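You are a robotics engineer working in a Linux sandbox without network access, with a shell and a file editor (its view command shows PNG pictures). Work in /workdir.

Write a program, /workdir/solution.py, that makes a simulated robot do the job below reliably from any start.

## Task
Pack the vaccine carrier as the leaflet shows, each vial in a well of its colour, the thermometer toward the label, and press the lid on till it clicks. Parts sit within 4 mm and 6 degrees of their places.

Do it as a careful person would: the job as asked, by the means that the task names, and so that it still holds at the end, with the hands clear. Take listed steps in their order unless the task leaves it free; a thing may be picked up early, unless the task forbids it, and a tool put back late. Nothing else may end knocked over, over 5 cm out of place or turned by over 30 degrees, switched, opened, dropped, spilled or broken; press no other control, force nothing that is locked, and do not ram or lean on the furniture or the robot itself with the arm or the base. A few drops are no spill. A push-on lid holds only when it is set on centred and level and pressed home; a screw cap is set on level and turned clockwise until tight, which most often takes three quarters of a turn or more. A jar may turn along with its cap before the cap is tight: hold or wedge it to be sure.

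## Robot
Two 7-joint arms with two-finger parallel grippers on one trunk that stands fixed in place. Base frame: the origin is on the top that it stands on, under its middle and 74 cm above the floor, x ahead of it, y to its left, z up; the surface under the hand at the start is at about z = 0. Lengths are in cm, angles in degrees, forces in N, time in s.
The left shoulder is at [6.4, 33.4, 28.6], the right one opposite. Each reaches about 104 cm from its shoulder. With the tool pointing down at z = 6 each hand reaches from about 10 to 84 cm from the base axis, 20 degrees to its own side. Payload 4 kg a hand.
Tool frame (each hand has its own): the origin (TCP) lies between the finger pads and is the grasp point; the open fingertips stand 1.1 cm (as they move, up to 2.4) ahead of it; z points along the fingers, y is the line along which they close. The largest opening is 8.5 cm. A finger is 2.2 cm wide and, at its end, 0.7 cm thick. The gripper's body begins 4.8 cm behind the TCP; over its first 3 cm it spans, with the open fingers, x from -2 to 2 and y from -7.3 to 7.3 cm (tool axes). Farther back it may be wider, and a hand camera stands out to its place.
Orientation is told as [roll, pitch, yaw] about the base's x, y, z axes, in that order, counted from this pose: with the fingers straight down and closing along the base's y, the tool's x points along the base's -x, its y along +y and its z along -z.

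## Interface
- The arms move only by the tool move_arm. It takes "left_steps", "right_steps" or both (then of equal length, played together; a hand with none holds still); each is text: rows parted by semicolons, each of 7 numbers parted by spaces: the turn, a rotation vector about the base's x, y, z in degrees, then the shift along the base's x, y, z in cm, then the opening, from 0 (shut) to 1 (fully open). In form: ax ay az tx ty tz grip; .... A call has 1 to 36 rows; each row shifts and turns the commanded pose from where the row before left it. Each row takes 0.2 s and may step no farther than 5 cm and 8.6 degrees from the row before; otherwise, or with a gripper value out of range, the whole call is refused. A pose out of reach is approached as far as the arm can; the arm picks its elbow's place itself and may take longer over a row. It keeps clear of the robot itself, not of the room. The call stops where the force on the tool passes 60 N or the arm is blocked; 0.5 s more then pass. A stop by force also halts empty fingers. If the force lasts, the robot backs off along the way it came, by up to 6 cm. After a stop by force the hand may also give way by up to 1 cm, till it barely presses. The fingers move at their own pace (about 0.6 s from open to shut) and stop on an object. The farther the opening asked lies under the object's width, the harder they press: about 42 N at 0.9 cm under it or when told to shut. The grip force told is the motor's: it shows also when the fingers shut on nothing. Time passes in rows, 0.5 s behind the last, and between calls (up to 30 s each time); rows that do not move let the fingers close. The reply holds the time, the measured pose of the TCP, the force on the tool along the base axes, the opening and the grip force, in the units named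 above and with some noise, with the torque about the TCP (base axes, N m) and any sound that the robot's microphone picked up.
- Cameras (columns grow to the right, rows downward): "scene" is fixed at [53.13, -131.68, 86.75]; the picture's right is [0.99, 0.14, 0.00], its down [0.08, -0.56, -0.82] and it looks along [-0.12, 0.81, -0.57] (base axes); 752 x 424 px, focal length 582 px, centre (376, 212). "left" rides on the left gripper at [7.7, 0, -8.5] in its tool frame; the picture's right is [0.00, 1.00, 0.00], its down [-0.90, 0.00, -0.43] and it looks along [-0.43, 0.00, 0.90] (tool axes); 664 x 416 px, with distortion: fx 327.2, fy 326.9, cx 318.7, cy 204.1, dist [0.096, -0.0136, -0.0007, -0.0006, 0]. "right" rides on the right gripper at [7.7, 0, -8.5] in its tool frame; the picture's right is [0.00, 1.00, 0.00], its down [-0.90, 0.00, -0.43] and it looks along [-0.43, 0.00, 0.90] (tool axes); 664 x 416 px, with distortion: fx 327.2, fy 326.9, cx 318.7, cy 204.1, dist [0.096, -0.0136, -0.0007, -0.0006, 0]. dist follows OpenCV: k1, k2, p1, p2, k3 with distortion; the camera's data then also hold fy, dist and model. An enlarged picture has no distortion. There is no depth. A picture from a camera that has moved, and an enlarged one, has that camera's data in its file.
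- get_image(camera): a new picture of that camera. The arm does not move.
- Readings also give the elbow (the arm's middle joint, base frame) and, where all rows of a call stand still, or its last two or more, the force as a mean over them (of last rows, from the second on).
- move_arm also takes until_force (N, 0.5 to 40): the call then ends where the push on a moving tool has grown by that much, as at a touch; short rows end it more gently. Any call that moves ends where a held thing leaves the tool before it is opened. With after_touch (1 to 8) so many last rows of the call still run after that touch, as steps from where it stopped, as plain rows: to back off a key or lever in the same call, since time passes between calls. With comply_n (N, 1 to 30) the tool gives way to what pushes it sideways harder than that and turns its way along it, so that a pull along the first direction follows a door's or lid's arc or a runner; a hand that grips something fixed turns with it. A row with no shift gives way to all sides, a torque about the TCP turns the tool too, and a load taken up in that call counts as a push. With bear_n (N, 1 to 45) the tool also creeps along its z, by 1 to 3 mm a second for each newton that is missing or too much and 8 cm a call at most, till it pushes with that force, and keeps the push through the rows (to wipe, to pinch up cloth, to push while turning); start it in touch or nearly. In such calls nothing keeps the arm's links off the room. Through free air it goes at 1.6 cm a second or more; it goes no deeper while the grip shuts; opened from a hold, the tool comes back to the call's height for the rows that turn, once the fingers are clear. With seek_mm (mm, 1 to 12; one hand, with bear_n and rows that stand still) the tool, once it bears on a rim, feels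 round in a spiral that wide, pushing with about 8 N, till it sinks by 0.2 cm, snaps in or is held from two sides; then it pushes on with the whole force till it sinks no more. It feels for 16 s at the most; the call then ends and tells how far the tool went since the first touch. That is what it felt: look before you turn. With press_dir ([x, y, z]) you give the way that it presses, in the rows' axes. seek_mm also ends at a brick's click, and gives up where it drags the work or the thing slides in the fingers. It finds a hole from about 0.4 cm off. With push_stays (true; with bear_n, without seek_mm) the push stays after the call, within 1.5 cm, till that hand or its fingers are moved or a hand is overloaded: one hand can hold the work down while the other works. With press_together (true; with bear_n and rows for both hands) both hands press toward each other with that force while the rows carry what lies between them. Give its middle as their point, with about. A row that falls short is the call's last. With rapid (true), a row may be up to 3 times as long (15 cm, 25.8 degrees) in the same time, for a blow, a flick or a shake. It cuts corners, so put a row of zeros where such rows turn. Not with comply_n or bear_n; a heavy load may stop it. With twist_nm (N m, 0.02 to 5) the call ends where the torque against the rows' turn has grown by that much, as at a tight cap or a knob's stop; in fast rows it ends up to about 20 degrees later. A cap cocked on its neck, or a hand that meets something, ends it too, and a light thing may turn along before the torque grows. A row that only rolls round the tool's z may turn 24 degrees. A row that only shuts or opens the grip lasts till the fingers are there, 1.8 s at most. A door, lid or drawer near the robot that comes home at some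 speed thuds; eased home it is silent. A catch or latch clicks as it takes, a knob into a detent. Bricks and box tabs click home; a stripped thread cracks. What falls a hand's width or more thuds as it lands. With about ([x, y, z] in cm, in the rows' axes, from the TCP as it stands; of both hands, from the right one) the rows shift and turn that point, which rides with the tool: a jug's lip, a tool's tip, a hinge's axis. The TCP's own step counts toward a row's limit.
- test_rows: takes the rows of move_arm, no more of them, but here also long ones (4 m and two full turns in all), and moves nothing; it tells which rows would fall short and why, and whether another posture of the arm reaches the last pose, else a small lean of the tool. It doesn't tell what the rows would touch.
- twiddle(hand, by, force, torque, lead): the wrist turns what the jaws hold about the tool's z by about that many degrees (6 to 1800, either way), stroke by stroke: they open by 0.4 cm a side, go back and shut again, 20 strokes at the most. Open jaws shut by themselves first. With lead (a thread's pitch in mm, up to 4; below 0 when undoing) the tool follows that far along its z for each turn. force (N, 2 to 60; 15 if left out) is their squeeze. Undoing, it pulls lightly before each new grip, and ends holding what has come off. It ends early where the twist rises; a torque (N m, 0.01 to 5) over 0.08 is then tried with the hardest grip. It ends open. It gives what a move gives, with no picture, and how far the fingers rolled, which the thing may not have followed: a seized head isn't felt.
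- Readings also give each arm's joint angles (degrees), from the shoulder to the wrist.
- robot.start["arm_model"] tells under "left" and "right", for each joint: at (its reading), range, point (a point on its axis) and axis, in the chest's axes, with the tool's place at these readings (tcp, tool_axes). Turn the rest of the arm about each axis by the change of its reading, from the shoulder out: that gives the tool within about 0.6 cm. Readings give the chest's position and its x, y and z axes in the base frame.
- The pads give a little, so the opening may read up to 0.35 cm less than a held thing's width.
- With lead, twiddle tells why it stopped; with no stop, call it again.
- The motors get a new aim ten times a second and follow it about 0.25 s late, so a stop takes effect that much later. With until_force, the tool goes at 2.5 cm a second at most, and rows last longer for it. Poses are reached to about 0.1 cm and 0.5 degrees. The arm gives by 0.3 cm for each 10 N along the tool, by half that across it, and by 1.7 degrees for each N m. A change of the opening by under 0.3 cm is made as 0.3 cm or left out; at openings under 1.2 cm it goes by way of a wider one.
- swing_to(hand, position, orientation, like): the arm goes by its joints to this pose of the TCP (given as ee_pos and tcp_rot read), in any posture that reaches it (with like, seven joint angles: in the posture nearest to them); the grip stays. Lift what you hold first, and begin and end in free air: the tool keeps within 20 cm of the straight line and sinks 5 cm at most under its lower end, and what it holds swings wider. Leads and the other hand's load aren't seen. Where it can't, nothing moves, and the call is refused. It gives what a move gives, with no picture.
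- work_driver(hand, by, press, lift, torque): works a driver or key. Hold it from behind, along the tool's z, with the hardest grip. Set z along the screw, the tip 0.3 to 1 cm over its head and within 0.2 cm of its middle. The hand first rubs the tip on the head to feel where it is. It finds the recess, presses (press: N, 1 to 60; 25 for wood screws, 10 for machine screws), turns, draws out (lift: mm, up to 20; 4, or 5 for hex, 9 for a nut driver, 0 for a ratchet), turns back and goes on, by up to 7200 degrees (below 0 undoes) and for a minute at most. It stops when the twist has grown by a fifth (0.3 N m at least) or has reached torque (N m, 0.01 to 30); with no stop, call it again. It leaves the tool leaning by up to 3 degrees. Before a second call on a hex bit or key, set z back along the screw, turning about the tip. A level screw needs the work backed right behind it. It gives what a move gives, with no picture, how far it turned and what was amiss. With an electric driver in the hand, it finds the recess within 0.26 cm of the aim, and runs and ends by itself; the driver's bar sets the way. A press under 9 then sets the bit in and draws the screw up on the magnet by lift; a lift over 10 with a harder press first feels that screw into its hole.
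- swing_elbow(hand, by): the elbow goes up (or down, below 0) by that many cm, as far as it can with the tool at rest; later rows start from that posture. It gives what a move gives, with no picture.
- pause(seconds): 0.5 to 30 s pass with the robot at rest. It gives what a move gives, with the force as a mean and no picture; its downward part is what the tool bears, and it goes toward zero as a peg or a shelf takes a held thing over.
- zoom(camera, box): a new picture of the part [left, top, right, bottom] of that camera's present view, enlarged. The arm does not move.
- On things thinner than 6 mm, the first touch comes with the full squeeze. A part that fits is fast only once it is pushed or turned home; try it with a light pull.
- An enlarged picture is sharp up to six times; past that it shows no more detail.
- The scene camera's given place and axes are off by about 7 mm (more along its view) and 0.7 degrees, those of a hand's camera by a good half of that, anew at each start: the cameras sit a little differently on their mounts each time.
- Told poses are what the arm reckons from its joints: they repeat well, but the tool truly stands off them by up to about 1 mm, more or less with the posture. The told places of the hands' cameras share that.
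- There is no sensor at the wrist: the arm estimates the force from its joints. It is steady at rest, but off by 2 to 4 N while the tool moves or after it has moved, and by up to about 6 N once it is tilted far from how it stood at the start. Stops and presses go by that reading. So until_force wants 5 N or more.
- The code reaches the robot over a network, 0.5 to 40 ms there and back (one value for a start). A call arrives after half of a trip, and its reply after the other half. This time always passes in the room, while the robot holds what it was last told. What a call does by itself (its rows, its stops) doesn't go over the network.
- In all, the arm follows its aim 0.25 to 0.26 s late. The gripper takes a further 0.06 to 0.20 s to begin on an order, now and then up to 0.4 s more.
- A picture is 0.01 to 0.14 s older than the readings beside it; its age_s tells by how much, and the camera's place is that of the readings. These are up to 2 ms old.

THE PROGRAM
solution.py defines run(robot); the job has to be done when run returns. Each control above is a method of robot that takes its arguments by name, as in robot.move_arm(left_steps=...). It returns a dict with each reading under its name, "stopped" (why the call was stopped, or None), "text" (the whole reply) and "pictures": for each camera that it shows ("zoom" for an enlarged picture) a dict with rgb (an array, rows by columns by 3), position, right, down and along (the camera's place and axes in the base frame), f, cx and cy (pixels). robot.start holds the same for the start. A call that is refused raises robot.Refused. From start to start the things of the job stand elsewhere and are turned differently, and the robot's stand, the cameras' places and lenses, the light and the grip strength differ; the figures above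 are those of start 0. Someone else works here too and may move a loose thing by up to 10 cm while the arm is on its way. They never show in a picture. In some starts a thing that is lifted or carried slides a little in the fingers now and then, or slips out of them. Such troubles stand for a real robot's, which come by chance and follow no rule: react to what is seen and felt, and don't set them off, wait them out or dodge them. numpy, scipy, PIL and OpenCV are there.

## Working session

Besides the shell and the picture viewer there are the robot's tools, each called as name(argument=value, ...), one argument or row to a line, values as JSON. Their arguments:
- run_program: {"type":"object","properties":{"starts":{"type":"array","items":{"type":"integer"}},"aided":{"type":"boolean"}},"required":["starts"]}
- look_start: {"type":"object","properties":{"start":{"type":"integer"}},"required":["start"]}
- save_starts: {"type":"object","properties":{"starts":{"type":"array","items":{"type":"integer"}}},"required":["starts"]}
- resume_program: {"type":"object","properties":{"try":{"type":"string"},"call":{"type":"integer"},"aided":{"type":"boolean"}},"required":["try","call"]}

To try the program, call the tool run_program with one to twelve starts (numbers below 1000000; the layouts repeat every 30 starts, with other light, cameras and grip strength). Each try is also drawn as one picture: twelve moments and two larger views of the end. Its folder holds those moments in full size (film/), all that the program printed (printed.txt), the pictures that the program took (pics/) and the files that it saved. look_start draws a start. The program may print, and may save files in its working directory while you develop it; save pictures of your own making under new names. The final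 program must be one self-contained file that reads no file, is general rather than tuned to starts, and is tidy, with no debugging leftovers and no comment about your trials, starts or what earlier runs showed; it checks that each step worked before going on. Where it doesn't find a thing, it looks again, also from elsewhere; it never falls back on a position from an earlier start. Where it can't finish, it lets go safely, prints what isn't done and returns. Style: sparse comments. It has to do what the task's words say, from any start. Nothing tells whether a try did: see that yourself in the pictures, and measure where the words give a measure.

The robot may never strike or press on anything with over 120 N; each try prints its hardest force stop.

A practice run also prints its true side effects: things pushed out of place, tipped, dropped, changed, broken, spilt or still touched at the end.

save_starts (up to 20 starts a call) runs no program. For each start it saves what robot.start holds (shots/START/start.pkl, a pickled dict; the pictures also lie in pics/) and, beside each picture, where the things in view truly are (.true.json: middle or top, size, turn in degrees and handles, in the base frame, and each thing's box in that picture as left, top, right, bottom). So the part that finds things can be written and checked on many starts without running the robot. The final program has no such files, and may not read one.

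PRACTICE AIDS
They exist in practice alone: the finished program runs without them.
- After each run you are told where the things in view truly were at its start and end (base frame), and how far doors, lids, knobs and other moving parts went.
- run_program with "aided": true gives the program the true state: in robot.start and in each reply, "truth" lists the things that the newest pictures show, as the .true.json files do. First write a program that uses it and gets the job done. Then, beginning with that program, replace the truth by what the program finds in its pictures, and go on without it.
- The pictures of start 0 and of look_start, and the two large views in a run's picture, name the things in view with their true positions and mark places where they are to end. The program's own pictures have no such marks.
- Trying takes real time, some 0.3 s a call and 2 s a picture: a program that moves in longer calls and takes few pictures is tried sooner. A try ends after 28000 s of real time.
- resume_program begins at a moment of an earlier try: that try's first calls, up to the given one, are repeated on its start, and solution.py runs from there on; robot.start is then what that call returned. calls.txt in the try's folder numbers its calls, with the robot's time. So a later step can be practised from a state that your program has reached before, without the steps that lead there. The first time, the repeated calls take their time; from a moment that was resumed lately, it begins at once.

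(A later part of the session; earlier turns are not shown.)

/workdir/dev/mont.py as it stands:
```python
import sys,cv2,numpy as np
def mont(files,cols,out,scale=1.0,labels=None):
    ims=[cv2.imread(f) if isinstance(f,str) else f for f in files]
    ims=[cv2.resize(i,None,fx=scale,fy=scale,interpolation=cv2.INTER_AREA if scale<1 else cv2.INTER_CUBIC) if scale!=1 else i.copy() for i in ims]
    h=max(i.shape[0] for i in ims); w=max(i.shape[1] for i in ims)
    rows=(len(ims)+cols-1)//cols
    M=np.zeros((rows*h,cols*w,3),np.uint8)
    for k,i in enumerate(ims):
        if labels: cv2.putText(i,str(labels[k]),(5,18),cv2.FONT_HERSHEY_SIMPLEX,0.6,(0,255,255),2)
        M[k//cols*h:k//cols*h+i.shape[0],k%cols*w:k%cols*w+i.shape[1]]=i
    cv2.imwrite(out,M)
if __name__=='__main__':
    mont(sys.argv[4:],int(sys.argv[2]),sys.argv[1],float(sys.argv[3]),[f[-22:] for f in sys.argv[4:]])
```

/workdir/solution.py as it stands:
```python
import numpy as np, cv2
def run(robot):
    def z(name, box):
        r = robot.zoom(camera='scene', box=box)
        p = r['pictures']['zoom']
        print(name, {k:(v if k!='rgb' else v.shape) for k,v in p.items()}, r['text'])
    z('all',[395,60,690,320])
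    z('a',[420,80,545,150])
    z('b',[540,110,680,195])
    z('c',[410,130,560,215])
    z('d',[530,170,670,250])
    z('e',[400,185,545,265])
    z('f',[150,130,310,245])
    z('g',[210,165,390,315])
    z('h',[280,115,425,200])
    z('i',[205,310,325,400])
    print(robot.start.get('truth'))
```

```bash
cd /workdir; ls -R runs/004_start3; cat runs/004_start3/calls.txt; python3 dev/mont.py dev/m1.png 2 1 $(ls runs/004_start3/pics/*zoom.png | head -6);  python3 dev/mont.py dev/m2.png 2 1 $(ls runs/004_start3/pics/*zoom.png | tail -4)
```

```text
runs/004_start3:
calls.txt
film
film.png
pics
printed.txt
solution.py

runs/004_start3/film:
00_0s.png
01_0s.png
02_0s.png
03_0s.png
04_0s.png
05_0s.png
06_0s.png
07_0s.png
08_0s.png
09_0s.png
10_0s.png
11_0s.png

runs/004_start3/pics:
000_left.json
000_left.png
000_right.json
000_right.png
000_scene.json
000_scene.png
001_zoom.json
001_zoom.png
002_zoom.json
002_zoom.png
003_zoom.json
003_zoom.png
004_zoom.json
004_zoom.png
005_zoom.json
005_zoom.png
006_zoom.json
006_zoom.png
007_zoom.json
007_zoom.png
008_zoom.json
008_zoom.png
009_zoom.json
009_zoom.png
010_zoom.json
010_zoom.png
1 0.1 s zoom
2 0.1 s zoom
3 0.1 s zoom
4 0.2 s zoom
5 0.2 s zoom
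6 0.3 s zoom
7 0.3 s zoom
8 0.3 s zoom
9 0.4 s zoom
10 0.4 s zoom
```

View /workdir/dev/m1.png

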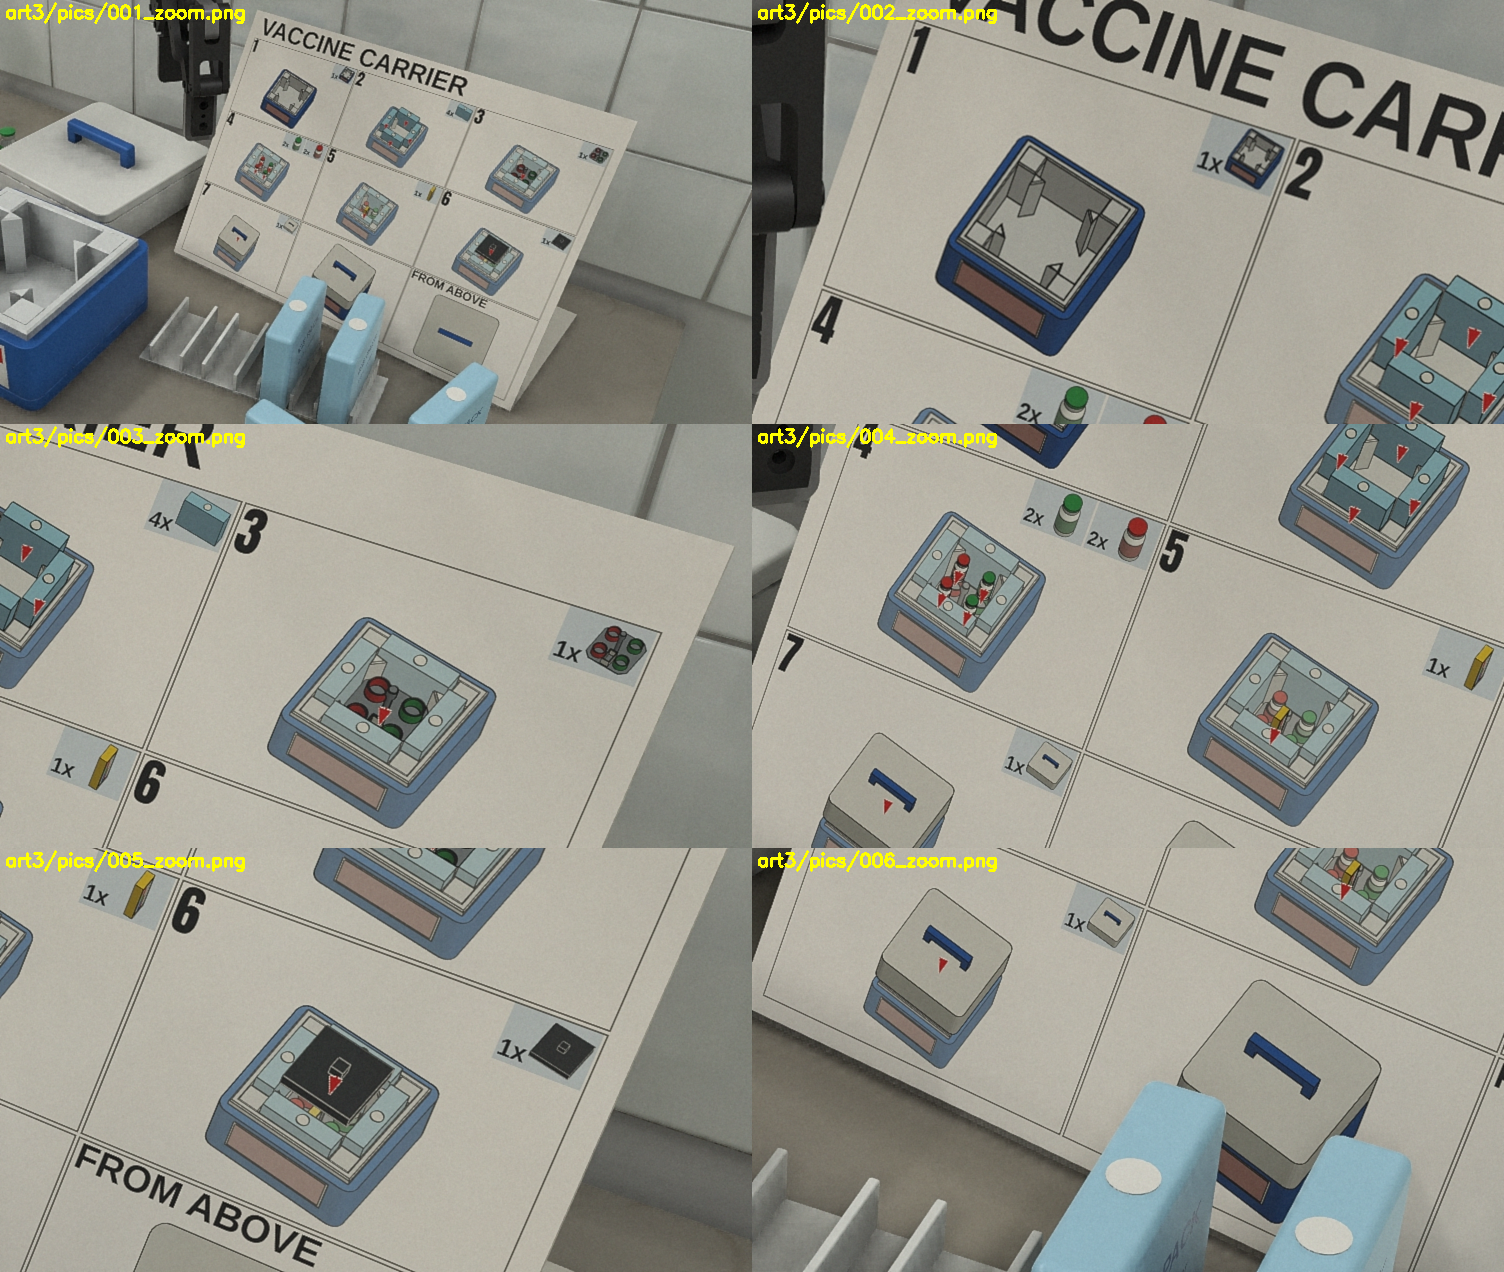

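View /workdir/dev/m2.png

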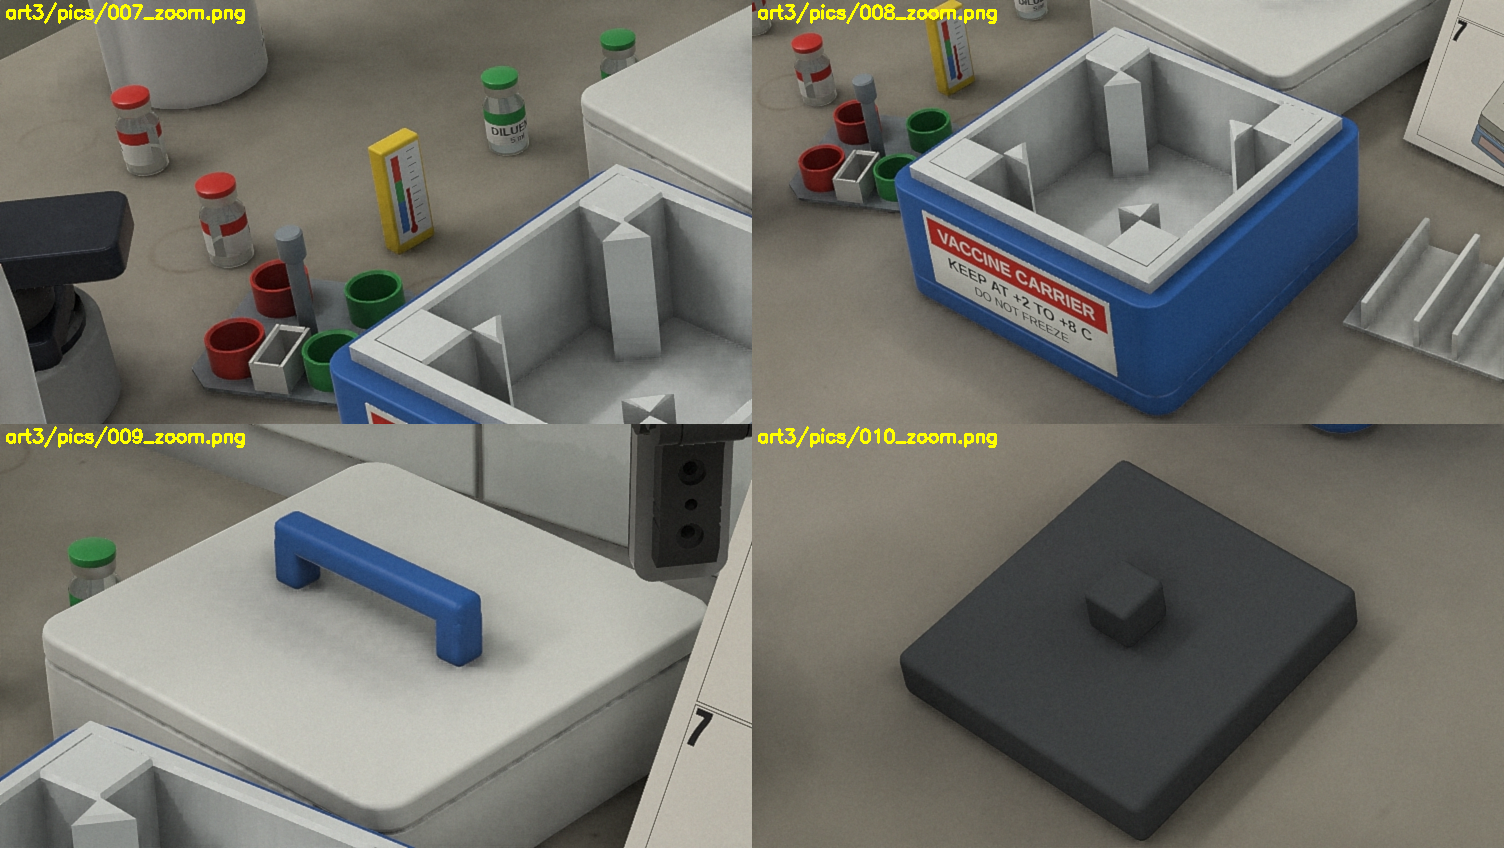

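View /workdir/runs/004_start3/film.png

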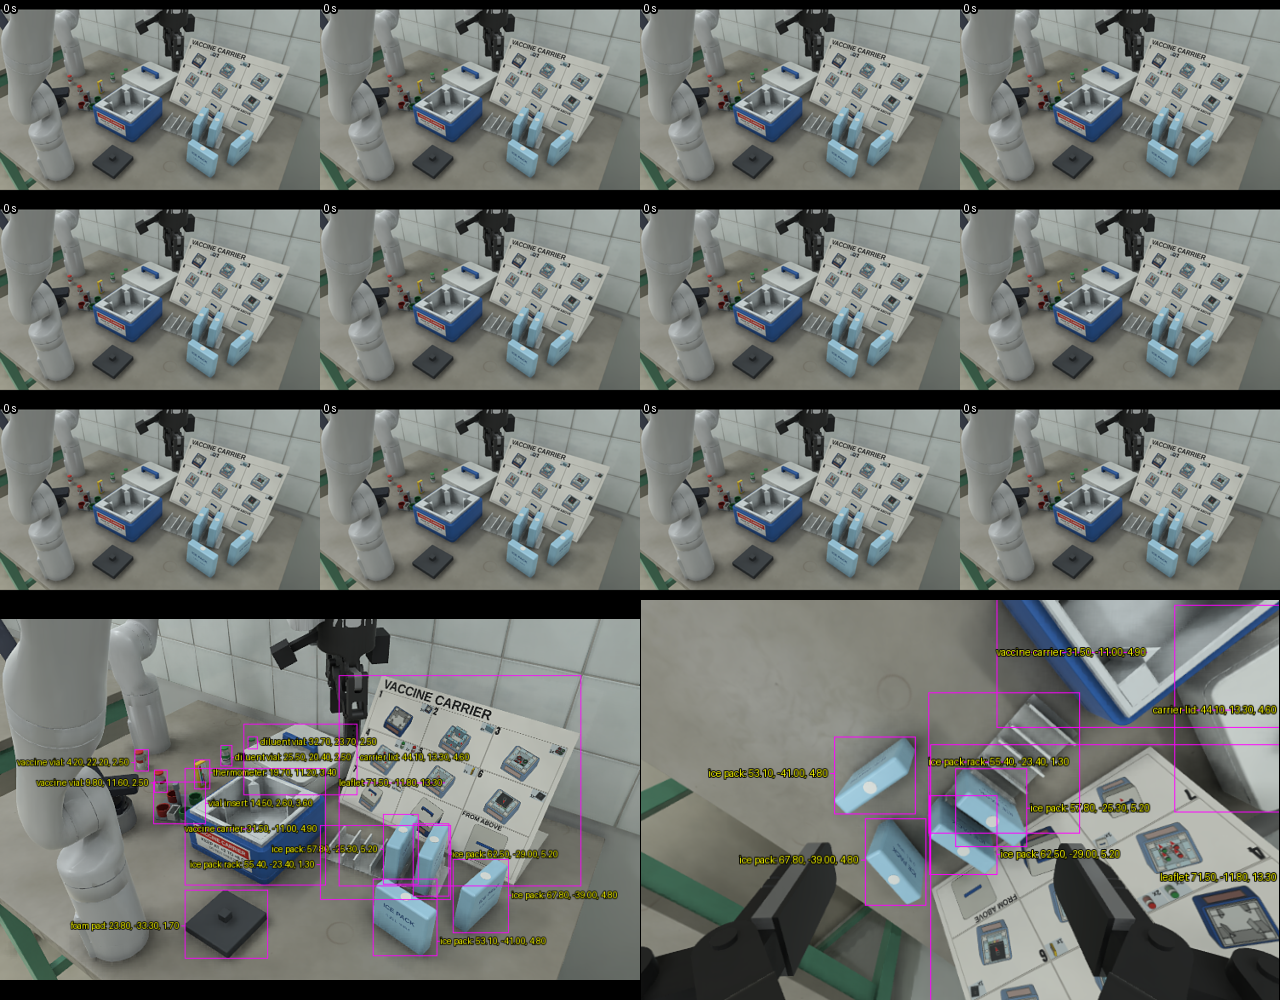

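```bash
cd /workdir/dev; python3 -c "
from mont import mont
L=list(range(40))
mont([f'../shots/{s}/pics/000_right.png' for s in L],6,'m1.png',0.4,L)
mont([f'../shots/{s}/pics/000_left.png' for s in L],6,'m2.png',0.4,L)
import pickle
for s in range(0,40,3):
    d=pickle.load(open(f'../shots/{s}/start.pkl','rb'))
    for c in ['left','right']:
        p=d['pictures'][c]; print(s,c,p['rgb'].shape,p['f'],p.get('fy'),p['cx'],p['cy'],p.get('dist'),p.get('model'),(p['position']-d[c+'_ee_pos']).round(2),p['along'])
"; pip list 2>/dev/null; which gcc g++
```

```text
0 left (416, 664, 3) 327.2 326.9 318.7 204.1 [ 0.096  -0.0136 -0.0007 -0.0006  0.    ] radial [-7.78  0.03  8.42] [ 4.322e-01 -9.000e-04 -9.018e-01]
0 right (416, 664, 3) 327.2 326.9 318.7 204.1 [ 0.096  -0.0136 -0.0007 -0.0006  0.    ] radial [-7.75 -0.08  8.47] [ 4.308e-01 -4.000e-04 -9.024e-01]
3 left (416, 664, 3) 327.2 326.9 318.7 204.1 [ 0.096  -0.0136 -0.0007 -0.0006  0.    ] radial [-7.64  0.08  8.44] [ 4.315e-01  2.000e-04 -9.021e-01]
3 right (416, 664, 3) 327.2 326.9 318.7 204.1 [ 0.096  -0.0136 -0.0007 -0.0006  0.    ] radial [-7.81  0.1   8.44] [ 4.329e-01 -1.000e-04 -9.015e-01]
6 left (416, 664, 3) 327.2 326.9 318.7 204.1 [ 0.096  -0.0136 -0.0007 -0.0006  0.    ] radial [-7.64 -0.03  8.45] [ 4.307e-01 -3.000e-04 -9.025e-01]
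6 right (416, 664, 3) 327.2 326.9 318.7 204.1 [ 0.096  -0.0136 -0.0007 -0.0006  0.    ] radial [-7.59  0.04  8.44] [ 4.302e-01  3.000e-04 -9.028e-01]
9 left (416, 664, 3) 327.2 326.9 318.7 204.1 [ 0.096  -0.0136 -0.0007 -0.0006  0.    ] radial [-7.7   0.08  8.42] [ 4.311e-01 -9.000e-04 -9.023e-01]
9 right (416, 664, 3) 327.2 326.9 318.7 204.1 [ 0.096  -0.0136 -0.0007 -0.0006  0.    ] radial [-7.82  0.    8.43] [ 0.4319 -0.0012 -0.9019]
12 left (416, 664, 3) 327.2 326.9 318.7 204.1 [ 0.096  -0.0136 -0.0007 -0.0006  0.    ] radial [-7.61  0.09  8.41] [ 4.302e-01 -5.000e-04 -9.027e-01]
12 right (416, 664, 3) 327.2 326.9 318.7 204.1 [ 0.096  -0.0136 -0.0007 -0.0006  0.    ] radial [-7.74  0.14  8.47] [ 4.302e-01 -6.000e-04 -9.027e-01]
15 left (416, 664, 3) 327.2 326.9 318.7 204.1 [ 0.096  -0.0136 -0.0007 -0.0006  0.    ] radial [-7.68  0.1   8.4 ] [ 0.4295 -0.0015 -0.9031]
15 right (416, 664, 3) 327.2 326.9 318.7 204.1 [ 0.096  -0.0136 -0.0007 -0.0006  0.    ] radial [-7.8   0.07  8.44] [ 0.4306 -0.0015 -0.9025]
18 left (416, 664, 3) 327.2 326.9 318.7 204.1 [ 0.096  -0.0136 -0.0007 -0.0006  0.    ] radial [-7.61  0.    8.41] [ 4.305e-01  1.000e-04 -9.026e-01]
18 right (416, 664, 3) 327.2 326.9 318.7 204.1 [ 0.096  -0.0136 -0.0007 -0.0006  0.    ] radial [-7.64  0.11  8.42] [ 0.4308  0.0011 -0.9024]
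21 left (416, 664, 3) 327.2 326.9 318.7 204.1 [ 0.096  -0.0136 -0.0007 -0.0006  0.    ] radial [-7.76  0.01  8.44] [ 0.4286 -0.0011 -0.9034]
21 right (416, 664, 3) 327.2 326.9 318.7 204.1 [ 0.096  -0.0136 -0.0007 -0.0006  0.    ] radial [-7.72 -0.11  8.42] [ 4.297e-01  5.000e-04 -9.030e-01]
24 left (416, 664, 3) 327.2 326.9 318.7 204.1 [ 0.096  -0.0136 -0.0007 -0.0006  0.    ] radial [-7.62  0.06  8.48] [ 4.312e-01  3.000e-04 -9.023e-01]
24 right (416, 664, 3) 327.2 326.9 318.7 204.1 [ 0.096  -0.0136 -0.0007 -0.0006  0.    ] radial [-7.75  0.11  8.44] [ 4.324e-01  8.000e-04 -9.017e-01]
27 left (416, 664, 3) 327.2 326.9 318.7 204.1 [ 0.096  -0.0136 -0.0007 -0.0006  0.    ] radial [-7.7   0.05  8.42] [ 4.301e-01  3.000e-04 -9.028e-01]
27 right (416, 664, 3) 327.2 326.9 318.7 204.1 [ 0.096  -0.0136 -0.0007 -0.0006  0.    ] radial [-7.76  0.04  8.45] [ 0.4296 -0.0013 -0.903 ]
30 left (416, 664, 3) 327.2 326.9 318.7 204.1 [ 0.096  -0.0136 -0.0007 -0.0006  0.    ] radial [-7.62  0.07  8.44] [ 0.4291 -0.0023 -0.9032]
30 right (416, 664, 3) 327.2 326.9 318.7 204.1 [ 0.096  -0.0136 -0.0007 -0.0006  0.    ] radial [-7.66  0.15  8.45] [ 4.295e-01  2.000e-04 -9.031e-01]
33 left (416, 664, 3) 327.2 326.9 318.7 204.1 [ 0.096  -0.0136 -0.0007 -0.0006  0.    ] radial [-7.7  -0.06  8.41] [ 4.300e-01  7.000e-04 -9.029e-01]
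33 right (416, 664, 3) 327.2 326.9 318.7 204.1 [ 0.096  -0.0136 -0.0007 -0.0006  0.    ] radial [-7.61 -0.05  8.46] [ 0.4316 -0.0025 -0.9021]
36 left (416, 664, 3) 327.2 326.9 318.7 204.1 [ 0.096  -0.0136 -0.0007 -0.0006  0.    ] radial [-7.75 -0.01  8.42] [ 4.305e-01 -5.000e-04 -9.026e-01]
36 right (416, 664, 3) 327.2 326.9 318.7 204.1 [ 0.096  -0.0136 -0.0007 -0.0006  0.    ] radial [-7.74 -0.12  8.45] [ 0.4307  0.0021 -0.9026]
39 left (416, 664, 3) 327.2 326.9 318.7 204.1 [ 0.096  -0.0136 -0.0007 -0.0006  0.    ] radial [-7.78  0.    8.4 ] [ 0.4287 -0.0026 -0.9035]
39 right (416, 664, 3) 327.2 326.9 318.7 204.1 [ 0.096  -0.0136 -0.0007 -0.0006  0.    ] radial [-7.62 -0.09  8.44] [ 4.299e-01  1.000e-04 -9.028e-01]which: no gcc in (/usr/local/sbin:/usr/local/bin:/usr/sbin:/usr/bin:/sbin:/bin)
which: no g++ in (/usr/local/sbin:/usr/local/bin:/usr/sbin:/usr/bin:/sbin:/bin)
```

View /workdir/dev/m1.png

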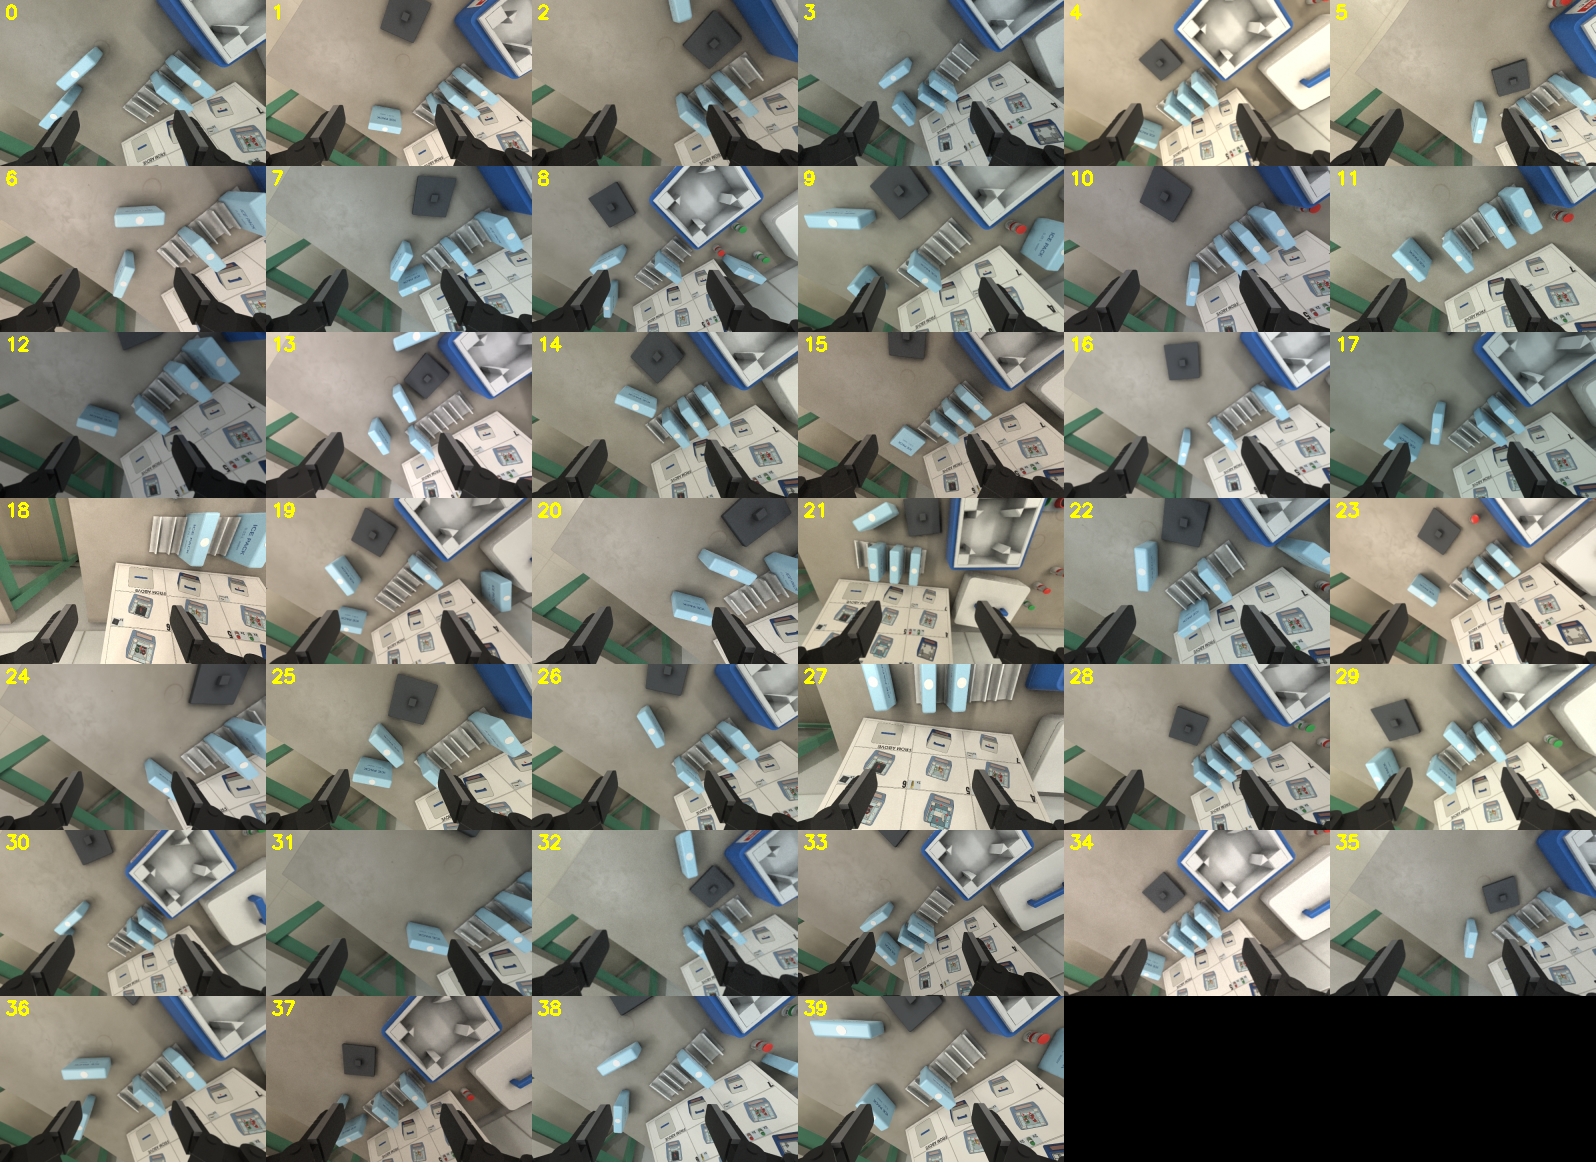

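```bash
cd /workdir/dev; cat > grid.py <<'E'
import pickle,json,cv2,numpy as np
from mont import mont
def proj(p,P):
    d=np.atleast_2d(P)-p['position']; z=d@p['along']
    return np.c_[p['cx']+p['f']*(d@p['right'])/z,p['cy']+p['f']*(d@p['down'])/z]
ims=[]
L=[20,21,9,27,16,10]
for s in L:
    d=pickle.load(open(f'../shots/{s}/start.pkl','rb'));p=d['pictures']['scene']
    im=p['rgb'][...,::-1].copy()
    c=[t for t in json.load(open(f'../shots/{s}/pics/000_scene.true.json'))['things'] if t['name']=='vaccine carrier'][0]
    a=np.radians(c['yaw']);u=np.array([np.cos(a),np.sin(a),0]);v=np.array([-np.sin(a),np.cos(a),0]);o=np.array(c['centre'][:2]+[0])
    for vv,col in[(40,(0,0,255)),(45,(0,255,0)),(50,(255,0,0)),(-30,(0,255,255)),(-40,(255,0,255))]:
        q=proj(p,[o+vv*v+uu*u for uu in np.arange(-60,61,10)])
        cv2.polylines(im,[q.astype(np.int32)],False,col,1)
        for x in q: cv2.circle(im,tuple(x.astype(int)),2,col,-1)
    for uu in(-60,60):
        q=proj(p,[o+vv*v+uu*u for vv in np.arange(-40,41,10)]);cv2.polylines(im,[q.astype(np.int32)],False,(255,255,255),1)
    ims.append(im)
mont(ims,2,'m1.png',1,L)
E
python3 grid.py
```

```text
(no output)
```

View /workdir/dev/m1.png

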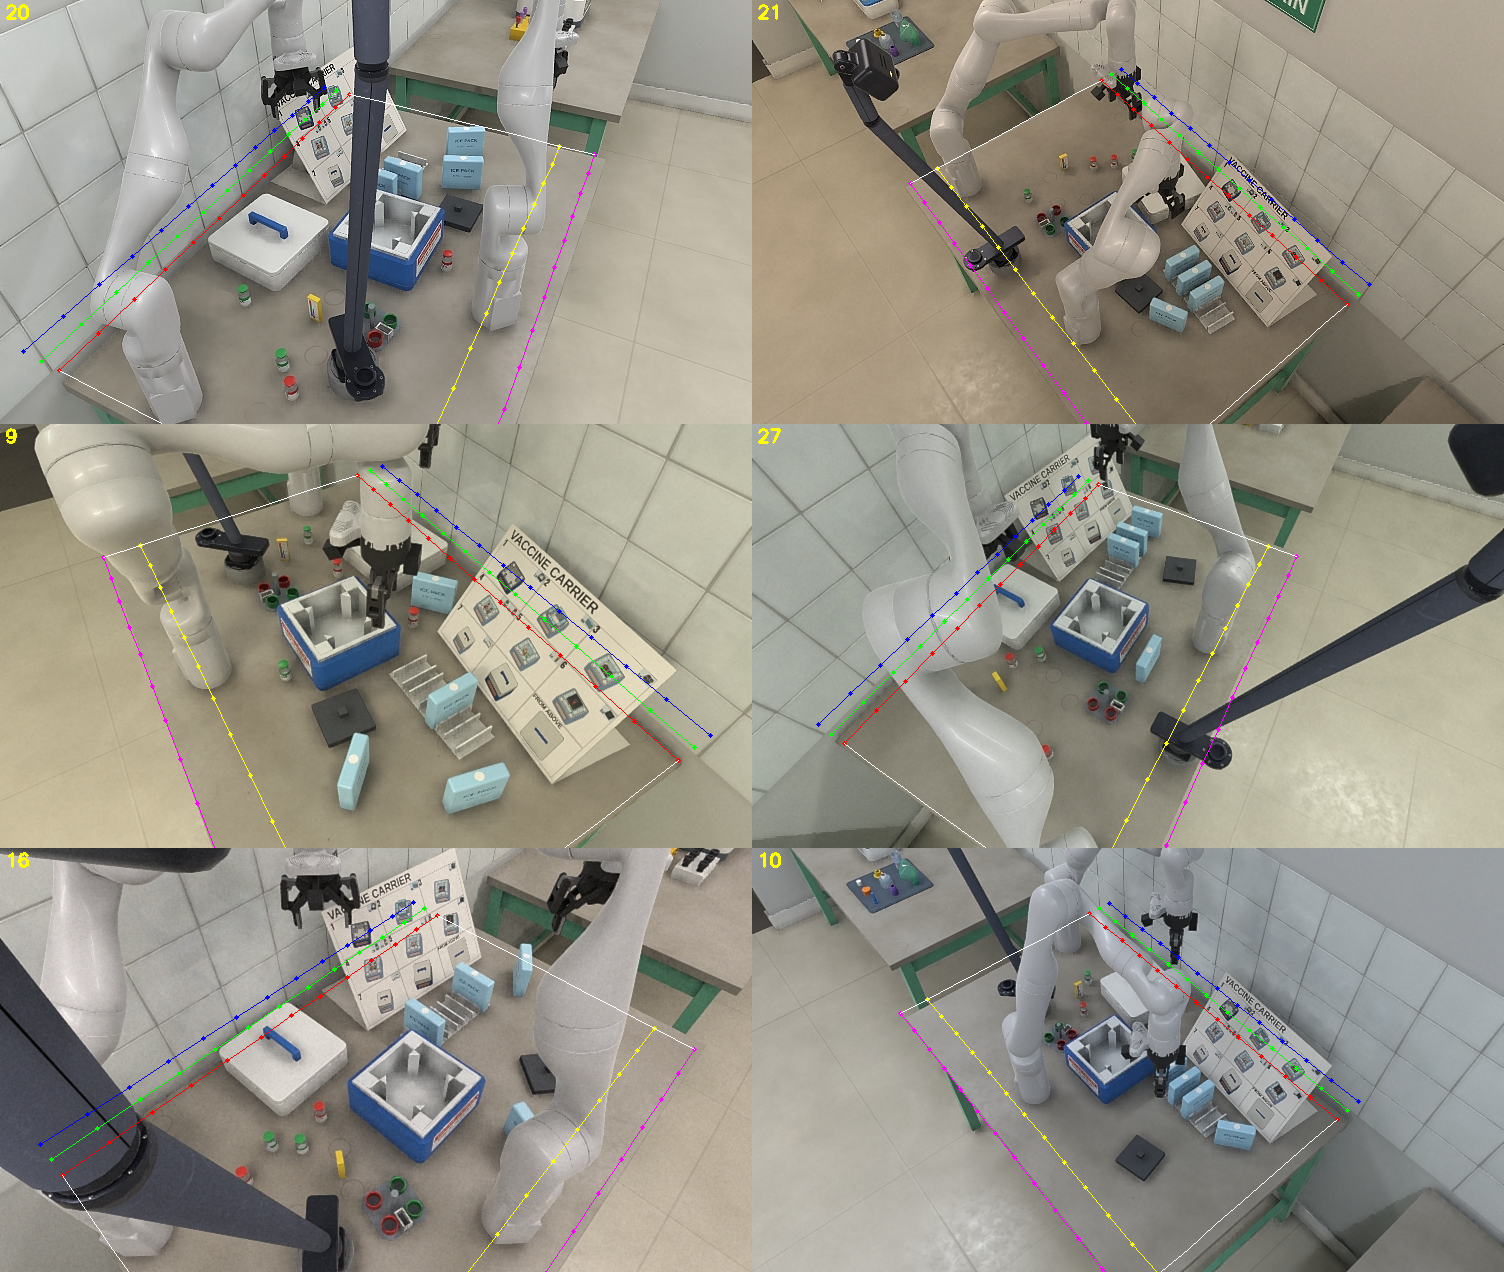

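```bash
cd /workdir/dev; python3 -c "
import pickle
for s in range(0,40):
    d=pickle.load(open(f'../shots/{s}/start.pkl','rb'))
    print(s,d['left_joint angles'],d['right_joint angles'])
" | head -24
cat > ex_base.py <<'E'
import numpy as np, cv2, pickle, time, os
from scipy.spatial.transform import Rotation as Rot
R0=np.diag([-1.,1,-1])
def rz(a): return Rot.from_euler('z',a,degrees=True).as_matrix()
def rpy(v): return Rot.from_euler('xyz',v,degrees=True).as_matrix()@R0
class H:
    def __init__(s,robot,side):
        s.robot=robot;s.side=side;s.r=robot.start
        s.p=np.array(s.r[side+'_ee_pos']);s.yaw=s.r[side+'_tcp_rot'][2];s.R=rpy(s.r[side+'_tcp_rot']);s.g=1.0;s.tilt=np.zeros(3)
    def show(s,tag=''):
        r=s.r;k=s.side
        print(tag,k,'t',r['clock'],'p',r[k+'_ee_pos'],'cmd',s.p.round(2),r[k+'_tcp_rot'],'F',r[k+'_contact_force'],'T',r[k+'_wrist_torque'],'w',r[k+'_grip_width'],r[k+'_grasp_force'],'q',r[k+'_joint angles'],r['stopped'])
    def go(s,p=None,yaw=None,g=None,tilt=None,step=4.5,turn=8,hold=0,**kw):
        p=s.p if p is None else np.array(p,float);yaw=s.yaw if yaw is None else yaw;g=s.g if g is None else g
        tilt=s.tilt if tilt is None else np.array(tilt,float)
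        n=max(1,int(np.ceil(max(np.linalg.norm(p-s.p)/step,(abs(yaw-s.yaw)+np.linalg.norm(tilt-s.tilt))/turn))))
        rows=[];R=s.R;q=s.p
        for i in range(1,n+1):
            t=i/n
            R2=rz(s.yaw+(yaw-s.yaw)*t)@Rot.from_rotvec(s.tilt+(tilt-s.tilt)*t,degrees=True).as_matrix()@R0
            q2=s.p+(p-s.p)*t
            rows.append(list(Rot.from_matrix(R2@R.T).as_rotvec(degrees=True))+list(q2-q)+[g]);R=R2;q=q2
        rows+=[[0]*6+[g]]*hold
        for i in range(0,len(rows),36):
            s.r=s.robot.move_arm(**{s.side+'_steps':'; '.join(' '.join('%.4f'%x for x in r) for r in rows[i:i+36])},**kw)
            if s.r['stopped']: break
        s.p=p;s.yaw=yaw;s.R=R;s.g=g;s.tilt=tilt
        if s.r['stopped']:
            print('STOP',s.r['text']); s.p=np.array(s.r[s.side+'_ee_pos']); s.R=rpy(s.r[s.side+'_tcp_rot'])
        return s.r
    def view(s,target,yaw,dist):
        R=rz(yaw)@R0
        cam=np.array(target,float)-dist*(R@np.array([-0.43,0,0.903]))
        s.go(cam-R@np.array([7.7,0,-8.5]),yaw)
LOG=[]
def snap(h,tag,box=None,cam=None):
    cam=cam or h.side
    r=h.robot.get_image(camera=cam) if box is None else h.robot.zoom(camera=cam,box=box)
    p=r['pictures'][cam if box is None else 'zoom']
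    LOG.append(dict(tag=tag,cam=cam,zoom=box,pic=p,truth=r.get('truth'),read={k:v for k,v in h.r.items() if k not in('pictures','truth')}))
    return p
def dump(): pickle.dump(LOG,open('log.pkl','wb'))
def find(robot,name): return [t for t in robot.start['truth'] if t['name']==name]
E
cat > ex1.py <<'E'
def run(robot):
    print(os.getcwd(), os.listdir('.'))
    L=H(robot,'left');R=H(robot,'right')
    t=time.time()
    L.go([30,22,45],60);L.show()
    print(L.r['text'],list(L.r.keys()),list(L.r['pictures'].keys()),time.time()-t)
    R.go([42,-30,36],90);R.show()
    c=[31.5,-11,8]
    for yaw,d in[(135,32),(225,32),(315,32),(225,26),(135,26)]:
        R.view(c,yaw,d);R.show();t=time.time();snap(R,'carrier');print('pic',time.time()-t)
    snap(R,'carrierz',[120,60,520,330])
    R.go([30,-10,25],180)
    for yaw,d in[(225,22),(160,22),(110,22)]:
        R.view([14.5,2.6,3],yaw,d);R.show();snap(R,'insert');snap(R,'insertz',[190,110,450,290])
    R.go([30,0,25],180)
    for yaw in(180,130):
        R.view([19.7,11.2,4],yaw,22);R.show();snap(R,'thermo');snap(R,'thermoz',[220,140,420,270])
    R.go([40,-10,30],180)
    for yaw in(135,225):
        R.view([53.1,-41,8],yaw,24);R.show();snap(R,'pack');snap(R,'packz',[170,100,470,300])
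    R.go([35,-30,30],135)
    R.view([23.8,-33.3,2],180,24);R.show();snap(R,'foam');snap(R,'foamz',[170,100,470,300])
    R.go([40,-10,30],135)
    for yaw in(45,135):
        R.view([44.1,13.3,7],yaw,30);R.show();snap(R,'lid')
    dump()
E
cat ex_base.py ex1.py > ../solution.py
```

```text
0 [42.0, 32.3, 0.8, 48.7, -0.4, 99.0, 138.6] [47.5, 26.9, 82.3, 99.7, -27.3, 77.9, -140.0]
1 [34.9, 28.6, -7.3, 55.2, 3.5, 96.4, 139.1] [4.4, 8.9, 36.5, 96.6, -5.4, 76.3, -146.9]
2 [44.1, 33.2, 3.3, 49.5, -1.8, 97.3, 138.5] [15.9, 19.2, 49.6, 95.7, -15.2, 72.1, -143.2]
3 [29.6, 25.2, -10.6, 60.9, 4.5, 94.2, 141.1] [-48.5, 28.1, -82.7, 82.3, 28.0, 93.3, 148.5]
4 [29.4, 25.1, -10.6, 63.7, 4.5, 91.6, 141.1] [115.3, -30.7, 69.8, 99.9, 28.6, 91.5, 132.3]
5 [38.3, 29.4, -2.1, 53.7, 1.0, 96.9, 140.0] [-1.8, 7.1, 31.8, 96.3, -3.7, 77.8, -145.9]
6 [15.1, 34.3, -24.9, 60.1, 13.7, 88.2, 143.5] [18.9, 25.9, 52.9, 87.6, -21.0, 77.0, -144.0]
7 [40.4, 30.6, 0.0, 51.5, 0.0, 97.8, 139.6] [3.4, 19.8, 41.5, 81.8, -13.1, 83.2, -142.0]
8 [29.4, 28.2, -16.1, 56.7, 7.6, 95.9, 137.1] [109.7, -31.2, 64.5, 99.6, 28.1, 94.3, 133.5]
9 [29.3, 26.4, -12.9, 59.3, 5.7, 94.9, 139.5] [-47.7, 40.8, -90.6, 94.9, 40.9, 86.6, 133.9]
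10 [46.0, 35.6, 3.8, 45.6, -2.2, 98.9, 136.7] [23.8, 19.0, 59.3, 91.8, -16.7, 78.7, -142.7]
11 [23.8, 24.2, -17.6, 63.3, 7.1, 93.6, 140.5] [29.8, 26.0, 63.6, 86.7, -23.5, 81.8, -145.1]
12 [19.4, 36.7, -21.9, 58.6, 12.9, 86.8, 142.0] [21.9, 34.5, 63.0, 76.2, -30.4, 86.9, -141.8]
13 [39.3, 35.0, -9.9, 44.6, 5.8, 100.8, 133.6] [35.8, 11.3, 68.2, 90.5, -10.5, 85.1, -147.4]
14 [21.7, 37.4, -20.0, 55.4, 12.0, 88.8, 141.9] [126.0, -39.3, 82.4, 93.6, 38.9, 92.0, 135.8]
15 [15.3, 35.6, -25.6, 62.6, 14.6, 84.8, 142.0] [120.4, -34.4, 82.6, 91.9, 34.1, 92.6, 142.3]
16 [30.8, 41.0, -9.1, 46.3, 5.9, 93.3, 142.5] [28.0, 15.0, 63.6, 84.2, -13.5, 89.0, -145.0]
17 [30.7, 26.9, -11.7, 61.4, 5.2, 92.1, 139.1] [120.8, -37.1, 81.3, 94.6, 36.6, 91.5, 139.5]
18 [38.1, 35.8, -14.4, 43.5, 8.5, 101.4, 131.8] [-28.1, 22.7, 15.3, 81.0, -6.0, 77.1, -136.4]
19 [25.4, 11.1, -16.0, 82.1, 3.0, 87.2, 138.8] [-41.5, 29.6, -78.7, 81.6, 29.0, 91.8, 145.5]
20 [36.0, 43.9, -3.2, 44.7, 2.2, 91.4, 141.8] [-20.4, 24.5, 23.2, 81.0, -9.7, 76.5, -136.0]
21 [34.4, 30.1, -10.7, 53.4, 5.4, 96.9, 136.9] [91.0, -25.7, 57.9, 100.4, 21.4, 93.6, 145.2]
22 [-6.2, 19.0, -43.7, 85.0, 13.2, 81.3, 142.1] [-38.9, 34.8, -78.6, 89.0, 34.2, 84.3, 138.9]
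23 [20.0, 22.9, -18.9, 77.1, 7.3, 81.2, 141.3] [-46.8, 27.2, -80.8, 80.2, 27.0, 94.5, 149.4]
```

run_program(
  starts=[3],
  aided=true,
)

```text
start 3: the program ran to its end; ended at 50 s after 46 calls; force stops 0; side effects: none; picture: runs/005_start3/film.png
truly, at the start (base frame, cm): ice pack middle [67.8, -39.0, 4.8], turned -148.0 degrees; ice pack middle [53.1, -41.0, 4.8], turned -54.0 degrees; ice pack middle [57.8, -25.3, 5.2], turned 52.0 degrees; ice pack middle [62.5, -29.0, 5.2], turned 52.0 degrees; vial insert middle [14.5, 2.6, 3.6], turned -22.0 degrees; vaccine vial middle [9.8, 11.6, 2.5], turned 162.0 degrees; vaccine vial middle [4.2, 22.2, 2.5], turned -133.0 degrees; diluent vial middle [32.7, 23.7, 2.5], turned -35.0 degrees; diluent vial middle [25.5, 20.4, 2.5], turned 32.0 degrees; thermometer middle [19.7, 11.2, 3.4], turned 41.0 degrees; foam pad middle [23.8, -33.3, 1.7], turned 45.0 degrees; carrier lid middle [44.1, 13.3, 4.6], turned -53.0 degrees; ice pack rack middle [55.4, -23.4, 1.3], turned -38.0 degrees; vaccine carrier middle [31.5, -11.0, 4.9], turned -45.0 degrees; leaflet middle [71.5, -11.8, 13.3], turned -50.0 degrees
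truly, at the end (base frame, cm): ice pack middle [67.8, -39.0, 4.8], turned -148.0 degrees; ice pack middle [53.1, -41.0, 4.8], turned -54.0 degrees; ice pack middle [57.8, -25.3, 5.2], turned 52.0 degrees; ice pack middle [62.5, -29.0, 5.2], turned 52.0 degrees; vial insert middle [14.5, 2.6, 3.6], turned -22.0 degrees; vaccine vial middle [9.8, 11.6, 2.5], turned 162.0 degrees; diluent vial middle [32.7, 23.7, 2.5], turned -35.0 degrees; diluent vial middle [25.5, 20.4, 2.5], turned 32.0 degrees; thermometer middle [19.7, 11.2, 3.4], turned 41.0 degrees; foam pad middle [23.8, -33.3, 1.7], turned 45.0 degrees; carrier lid middle [44.1, 13.3, 4.6], turned -53.0 degrees; leaflet middle [71.5, -11.8, 13.3], turned -50.0 degrees; ice pack rack middle [55.4, -23.4, 1.3], turned -38.0 degrees; vaccine carrier middle [31.5, -11.0, 4.9], turned -45.0 degrees
5.18, 33.51] cmd [27.21 -6.71 28.4 ] [-0.4, -0.2, 77.6] F [-0.5, 0.5, -1.5] T [-0.12, -0.36, 0.14] w 8.53 0.1 q [-30.2, 60.9, -124.8, 94.2, 54.5, 117.4, 175.4] None
pic 0.4324355125427246
 right t 10.3 p [46.99, -27.0, 28.16] cmd [33.96 -8.54 22.98] [-0.5, -0.1, -12.6] F [-2.2, 0.9, 0.2] T [-0.4, -0.4, 0.07] w 8.53 0.0 q [-37.5, 49.4, -95.8, 90.7, 49.5, 94.4, 110.6] None
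pic 0.5646097660064697
 right t 13.3 p [46.96, -31.9, 28.2] cmd [ 33.96 -13.46  22.98] [-0.5, -0.3, -102.4] F [-0.6, -0.2, -1.7] T [-0.02, 0.03, -0.03] w 8.53 0.0 q [-44.4, 35.0, -76.8, 91.1, 34.2, 82.1, 42.3] None
pic 0.614800214767456
 right t 16.9 p [28.7, -14.59, 19.57] cmd [15.74  3.84 14.37] [-0.4, -0.3, -12.3] F [1.2, 0.0, -2.6] T [-0.05, 0.05, 0.13] w 8.53 0.2 q [-21.3, 40.8, -94.8, 120.9, 44.1, 70.4, 74.5] None
 right t 19.4 p [29.24, -16.5, 19.56] cmd [16.15  2.   14.37] [-0.5, -0.4, -77.5] F [-1.0, 0.9, -3.1] T [-0.13, -0.15, 0.26] w 8.53 0.0 q [-26.5, 25.1, -81.0, 121.6, 29.4, 58.5, 32.3] None
 right t 21.4 p [28.18, -17.52, 19.56] cmd [15.1   0.95 14.37] [-0.4, -0.4, -127.4] F [0.6, 1.0, -1.9] T [-0.05, 0.25, 0.07] w 8.53 0.0 q [-25.5, 13.8, -69.4, 123.9, 15.9, 52.7, -0.6] None
 right t 25.3 p [34.53, -7.3, 20.55] cmd [21.46 11.2  15.37] [-0.6, -0.4, -57.3] F [0.2, 0.8, -2.0] T [-0.14, -0.03, 0.14] w 8.53 0.1 q [-4.9, 37.1, -73.9, 104.5, 38.3, 69.5, 41.4] None
 right t 27.3 p [34.03, -8.61, 20.52] cmd [20.83  9.85 15.37] [-0.5, -0.5, -107.3] F [-0.9, 1.1, -1.1] T [-0.31, -0.17, -0.06] w 8.53 0.1 q [-2.9, 28.2, -61.8, 106.8, 27.6, 62.6, 3.1] None
 right t 32.2 p [67.62, -60.59, 26.46] cmd [ 54.95 -42.85  21.17] [-0.2, -0.3, -101.1] F [0.5, 0.4, -1.6] T [-0.3, 0.14, 0.08] w 8.53 0.0 q [-24.6, 67.1, -57.1, 2.8, 56.5, 111.5, 101.2] None
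 right t 35.5 p [67.6, -56.94, 26.48] cmd [ 54.95 -39.15  21.17] [-0.2, -0.4, -11.3] F [-0.4, 1.5, -2.2] T [-0.18, -0.12, 0.17] w 8.53 0.1 q [-30.9, 66.1, -84.4, 22.9, 75.5, 109.4, 175.4] None
 right t 40.2 p [39.11, -51.1, 20.53] cmd [ 26.42 -33.3   15.17] [-0.1, -0.6, -56.4] F [-0.8, 0.4, -1.4] T [-0.22, -0.35, 0.25] w 8.53 0.0 q [-78.7, 50.2, -91.9, 106.7, 51.7, 80.9, 98.1] None
 right t 45.9 p [53.25, -8.2, 30.92] cmd [40.42  9.62 25.59] [0.0, -0.5, 168.4] F [-1.6, 1.4, -1.3] T [-0.26, -0.29, 0.04] w 8.53 0.1 q [7.2, 37.8, -43.0, 61.5, 24.2, 89.3, -55.6] None
 right t 49.6 p [60.52, -8.04, 31.05] cmd [47.78  9.62 25.59] [-0.3, -0.4, -101.5] F [0.0, 0.4, -2.6] T [-0.17, -0.25, -0.02] w 8.53 0.1 q [8.6, 51.7, -57.8, 40.0, 42.8, 102.5, 36.1] None
```

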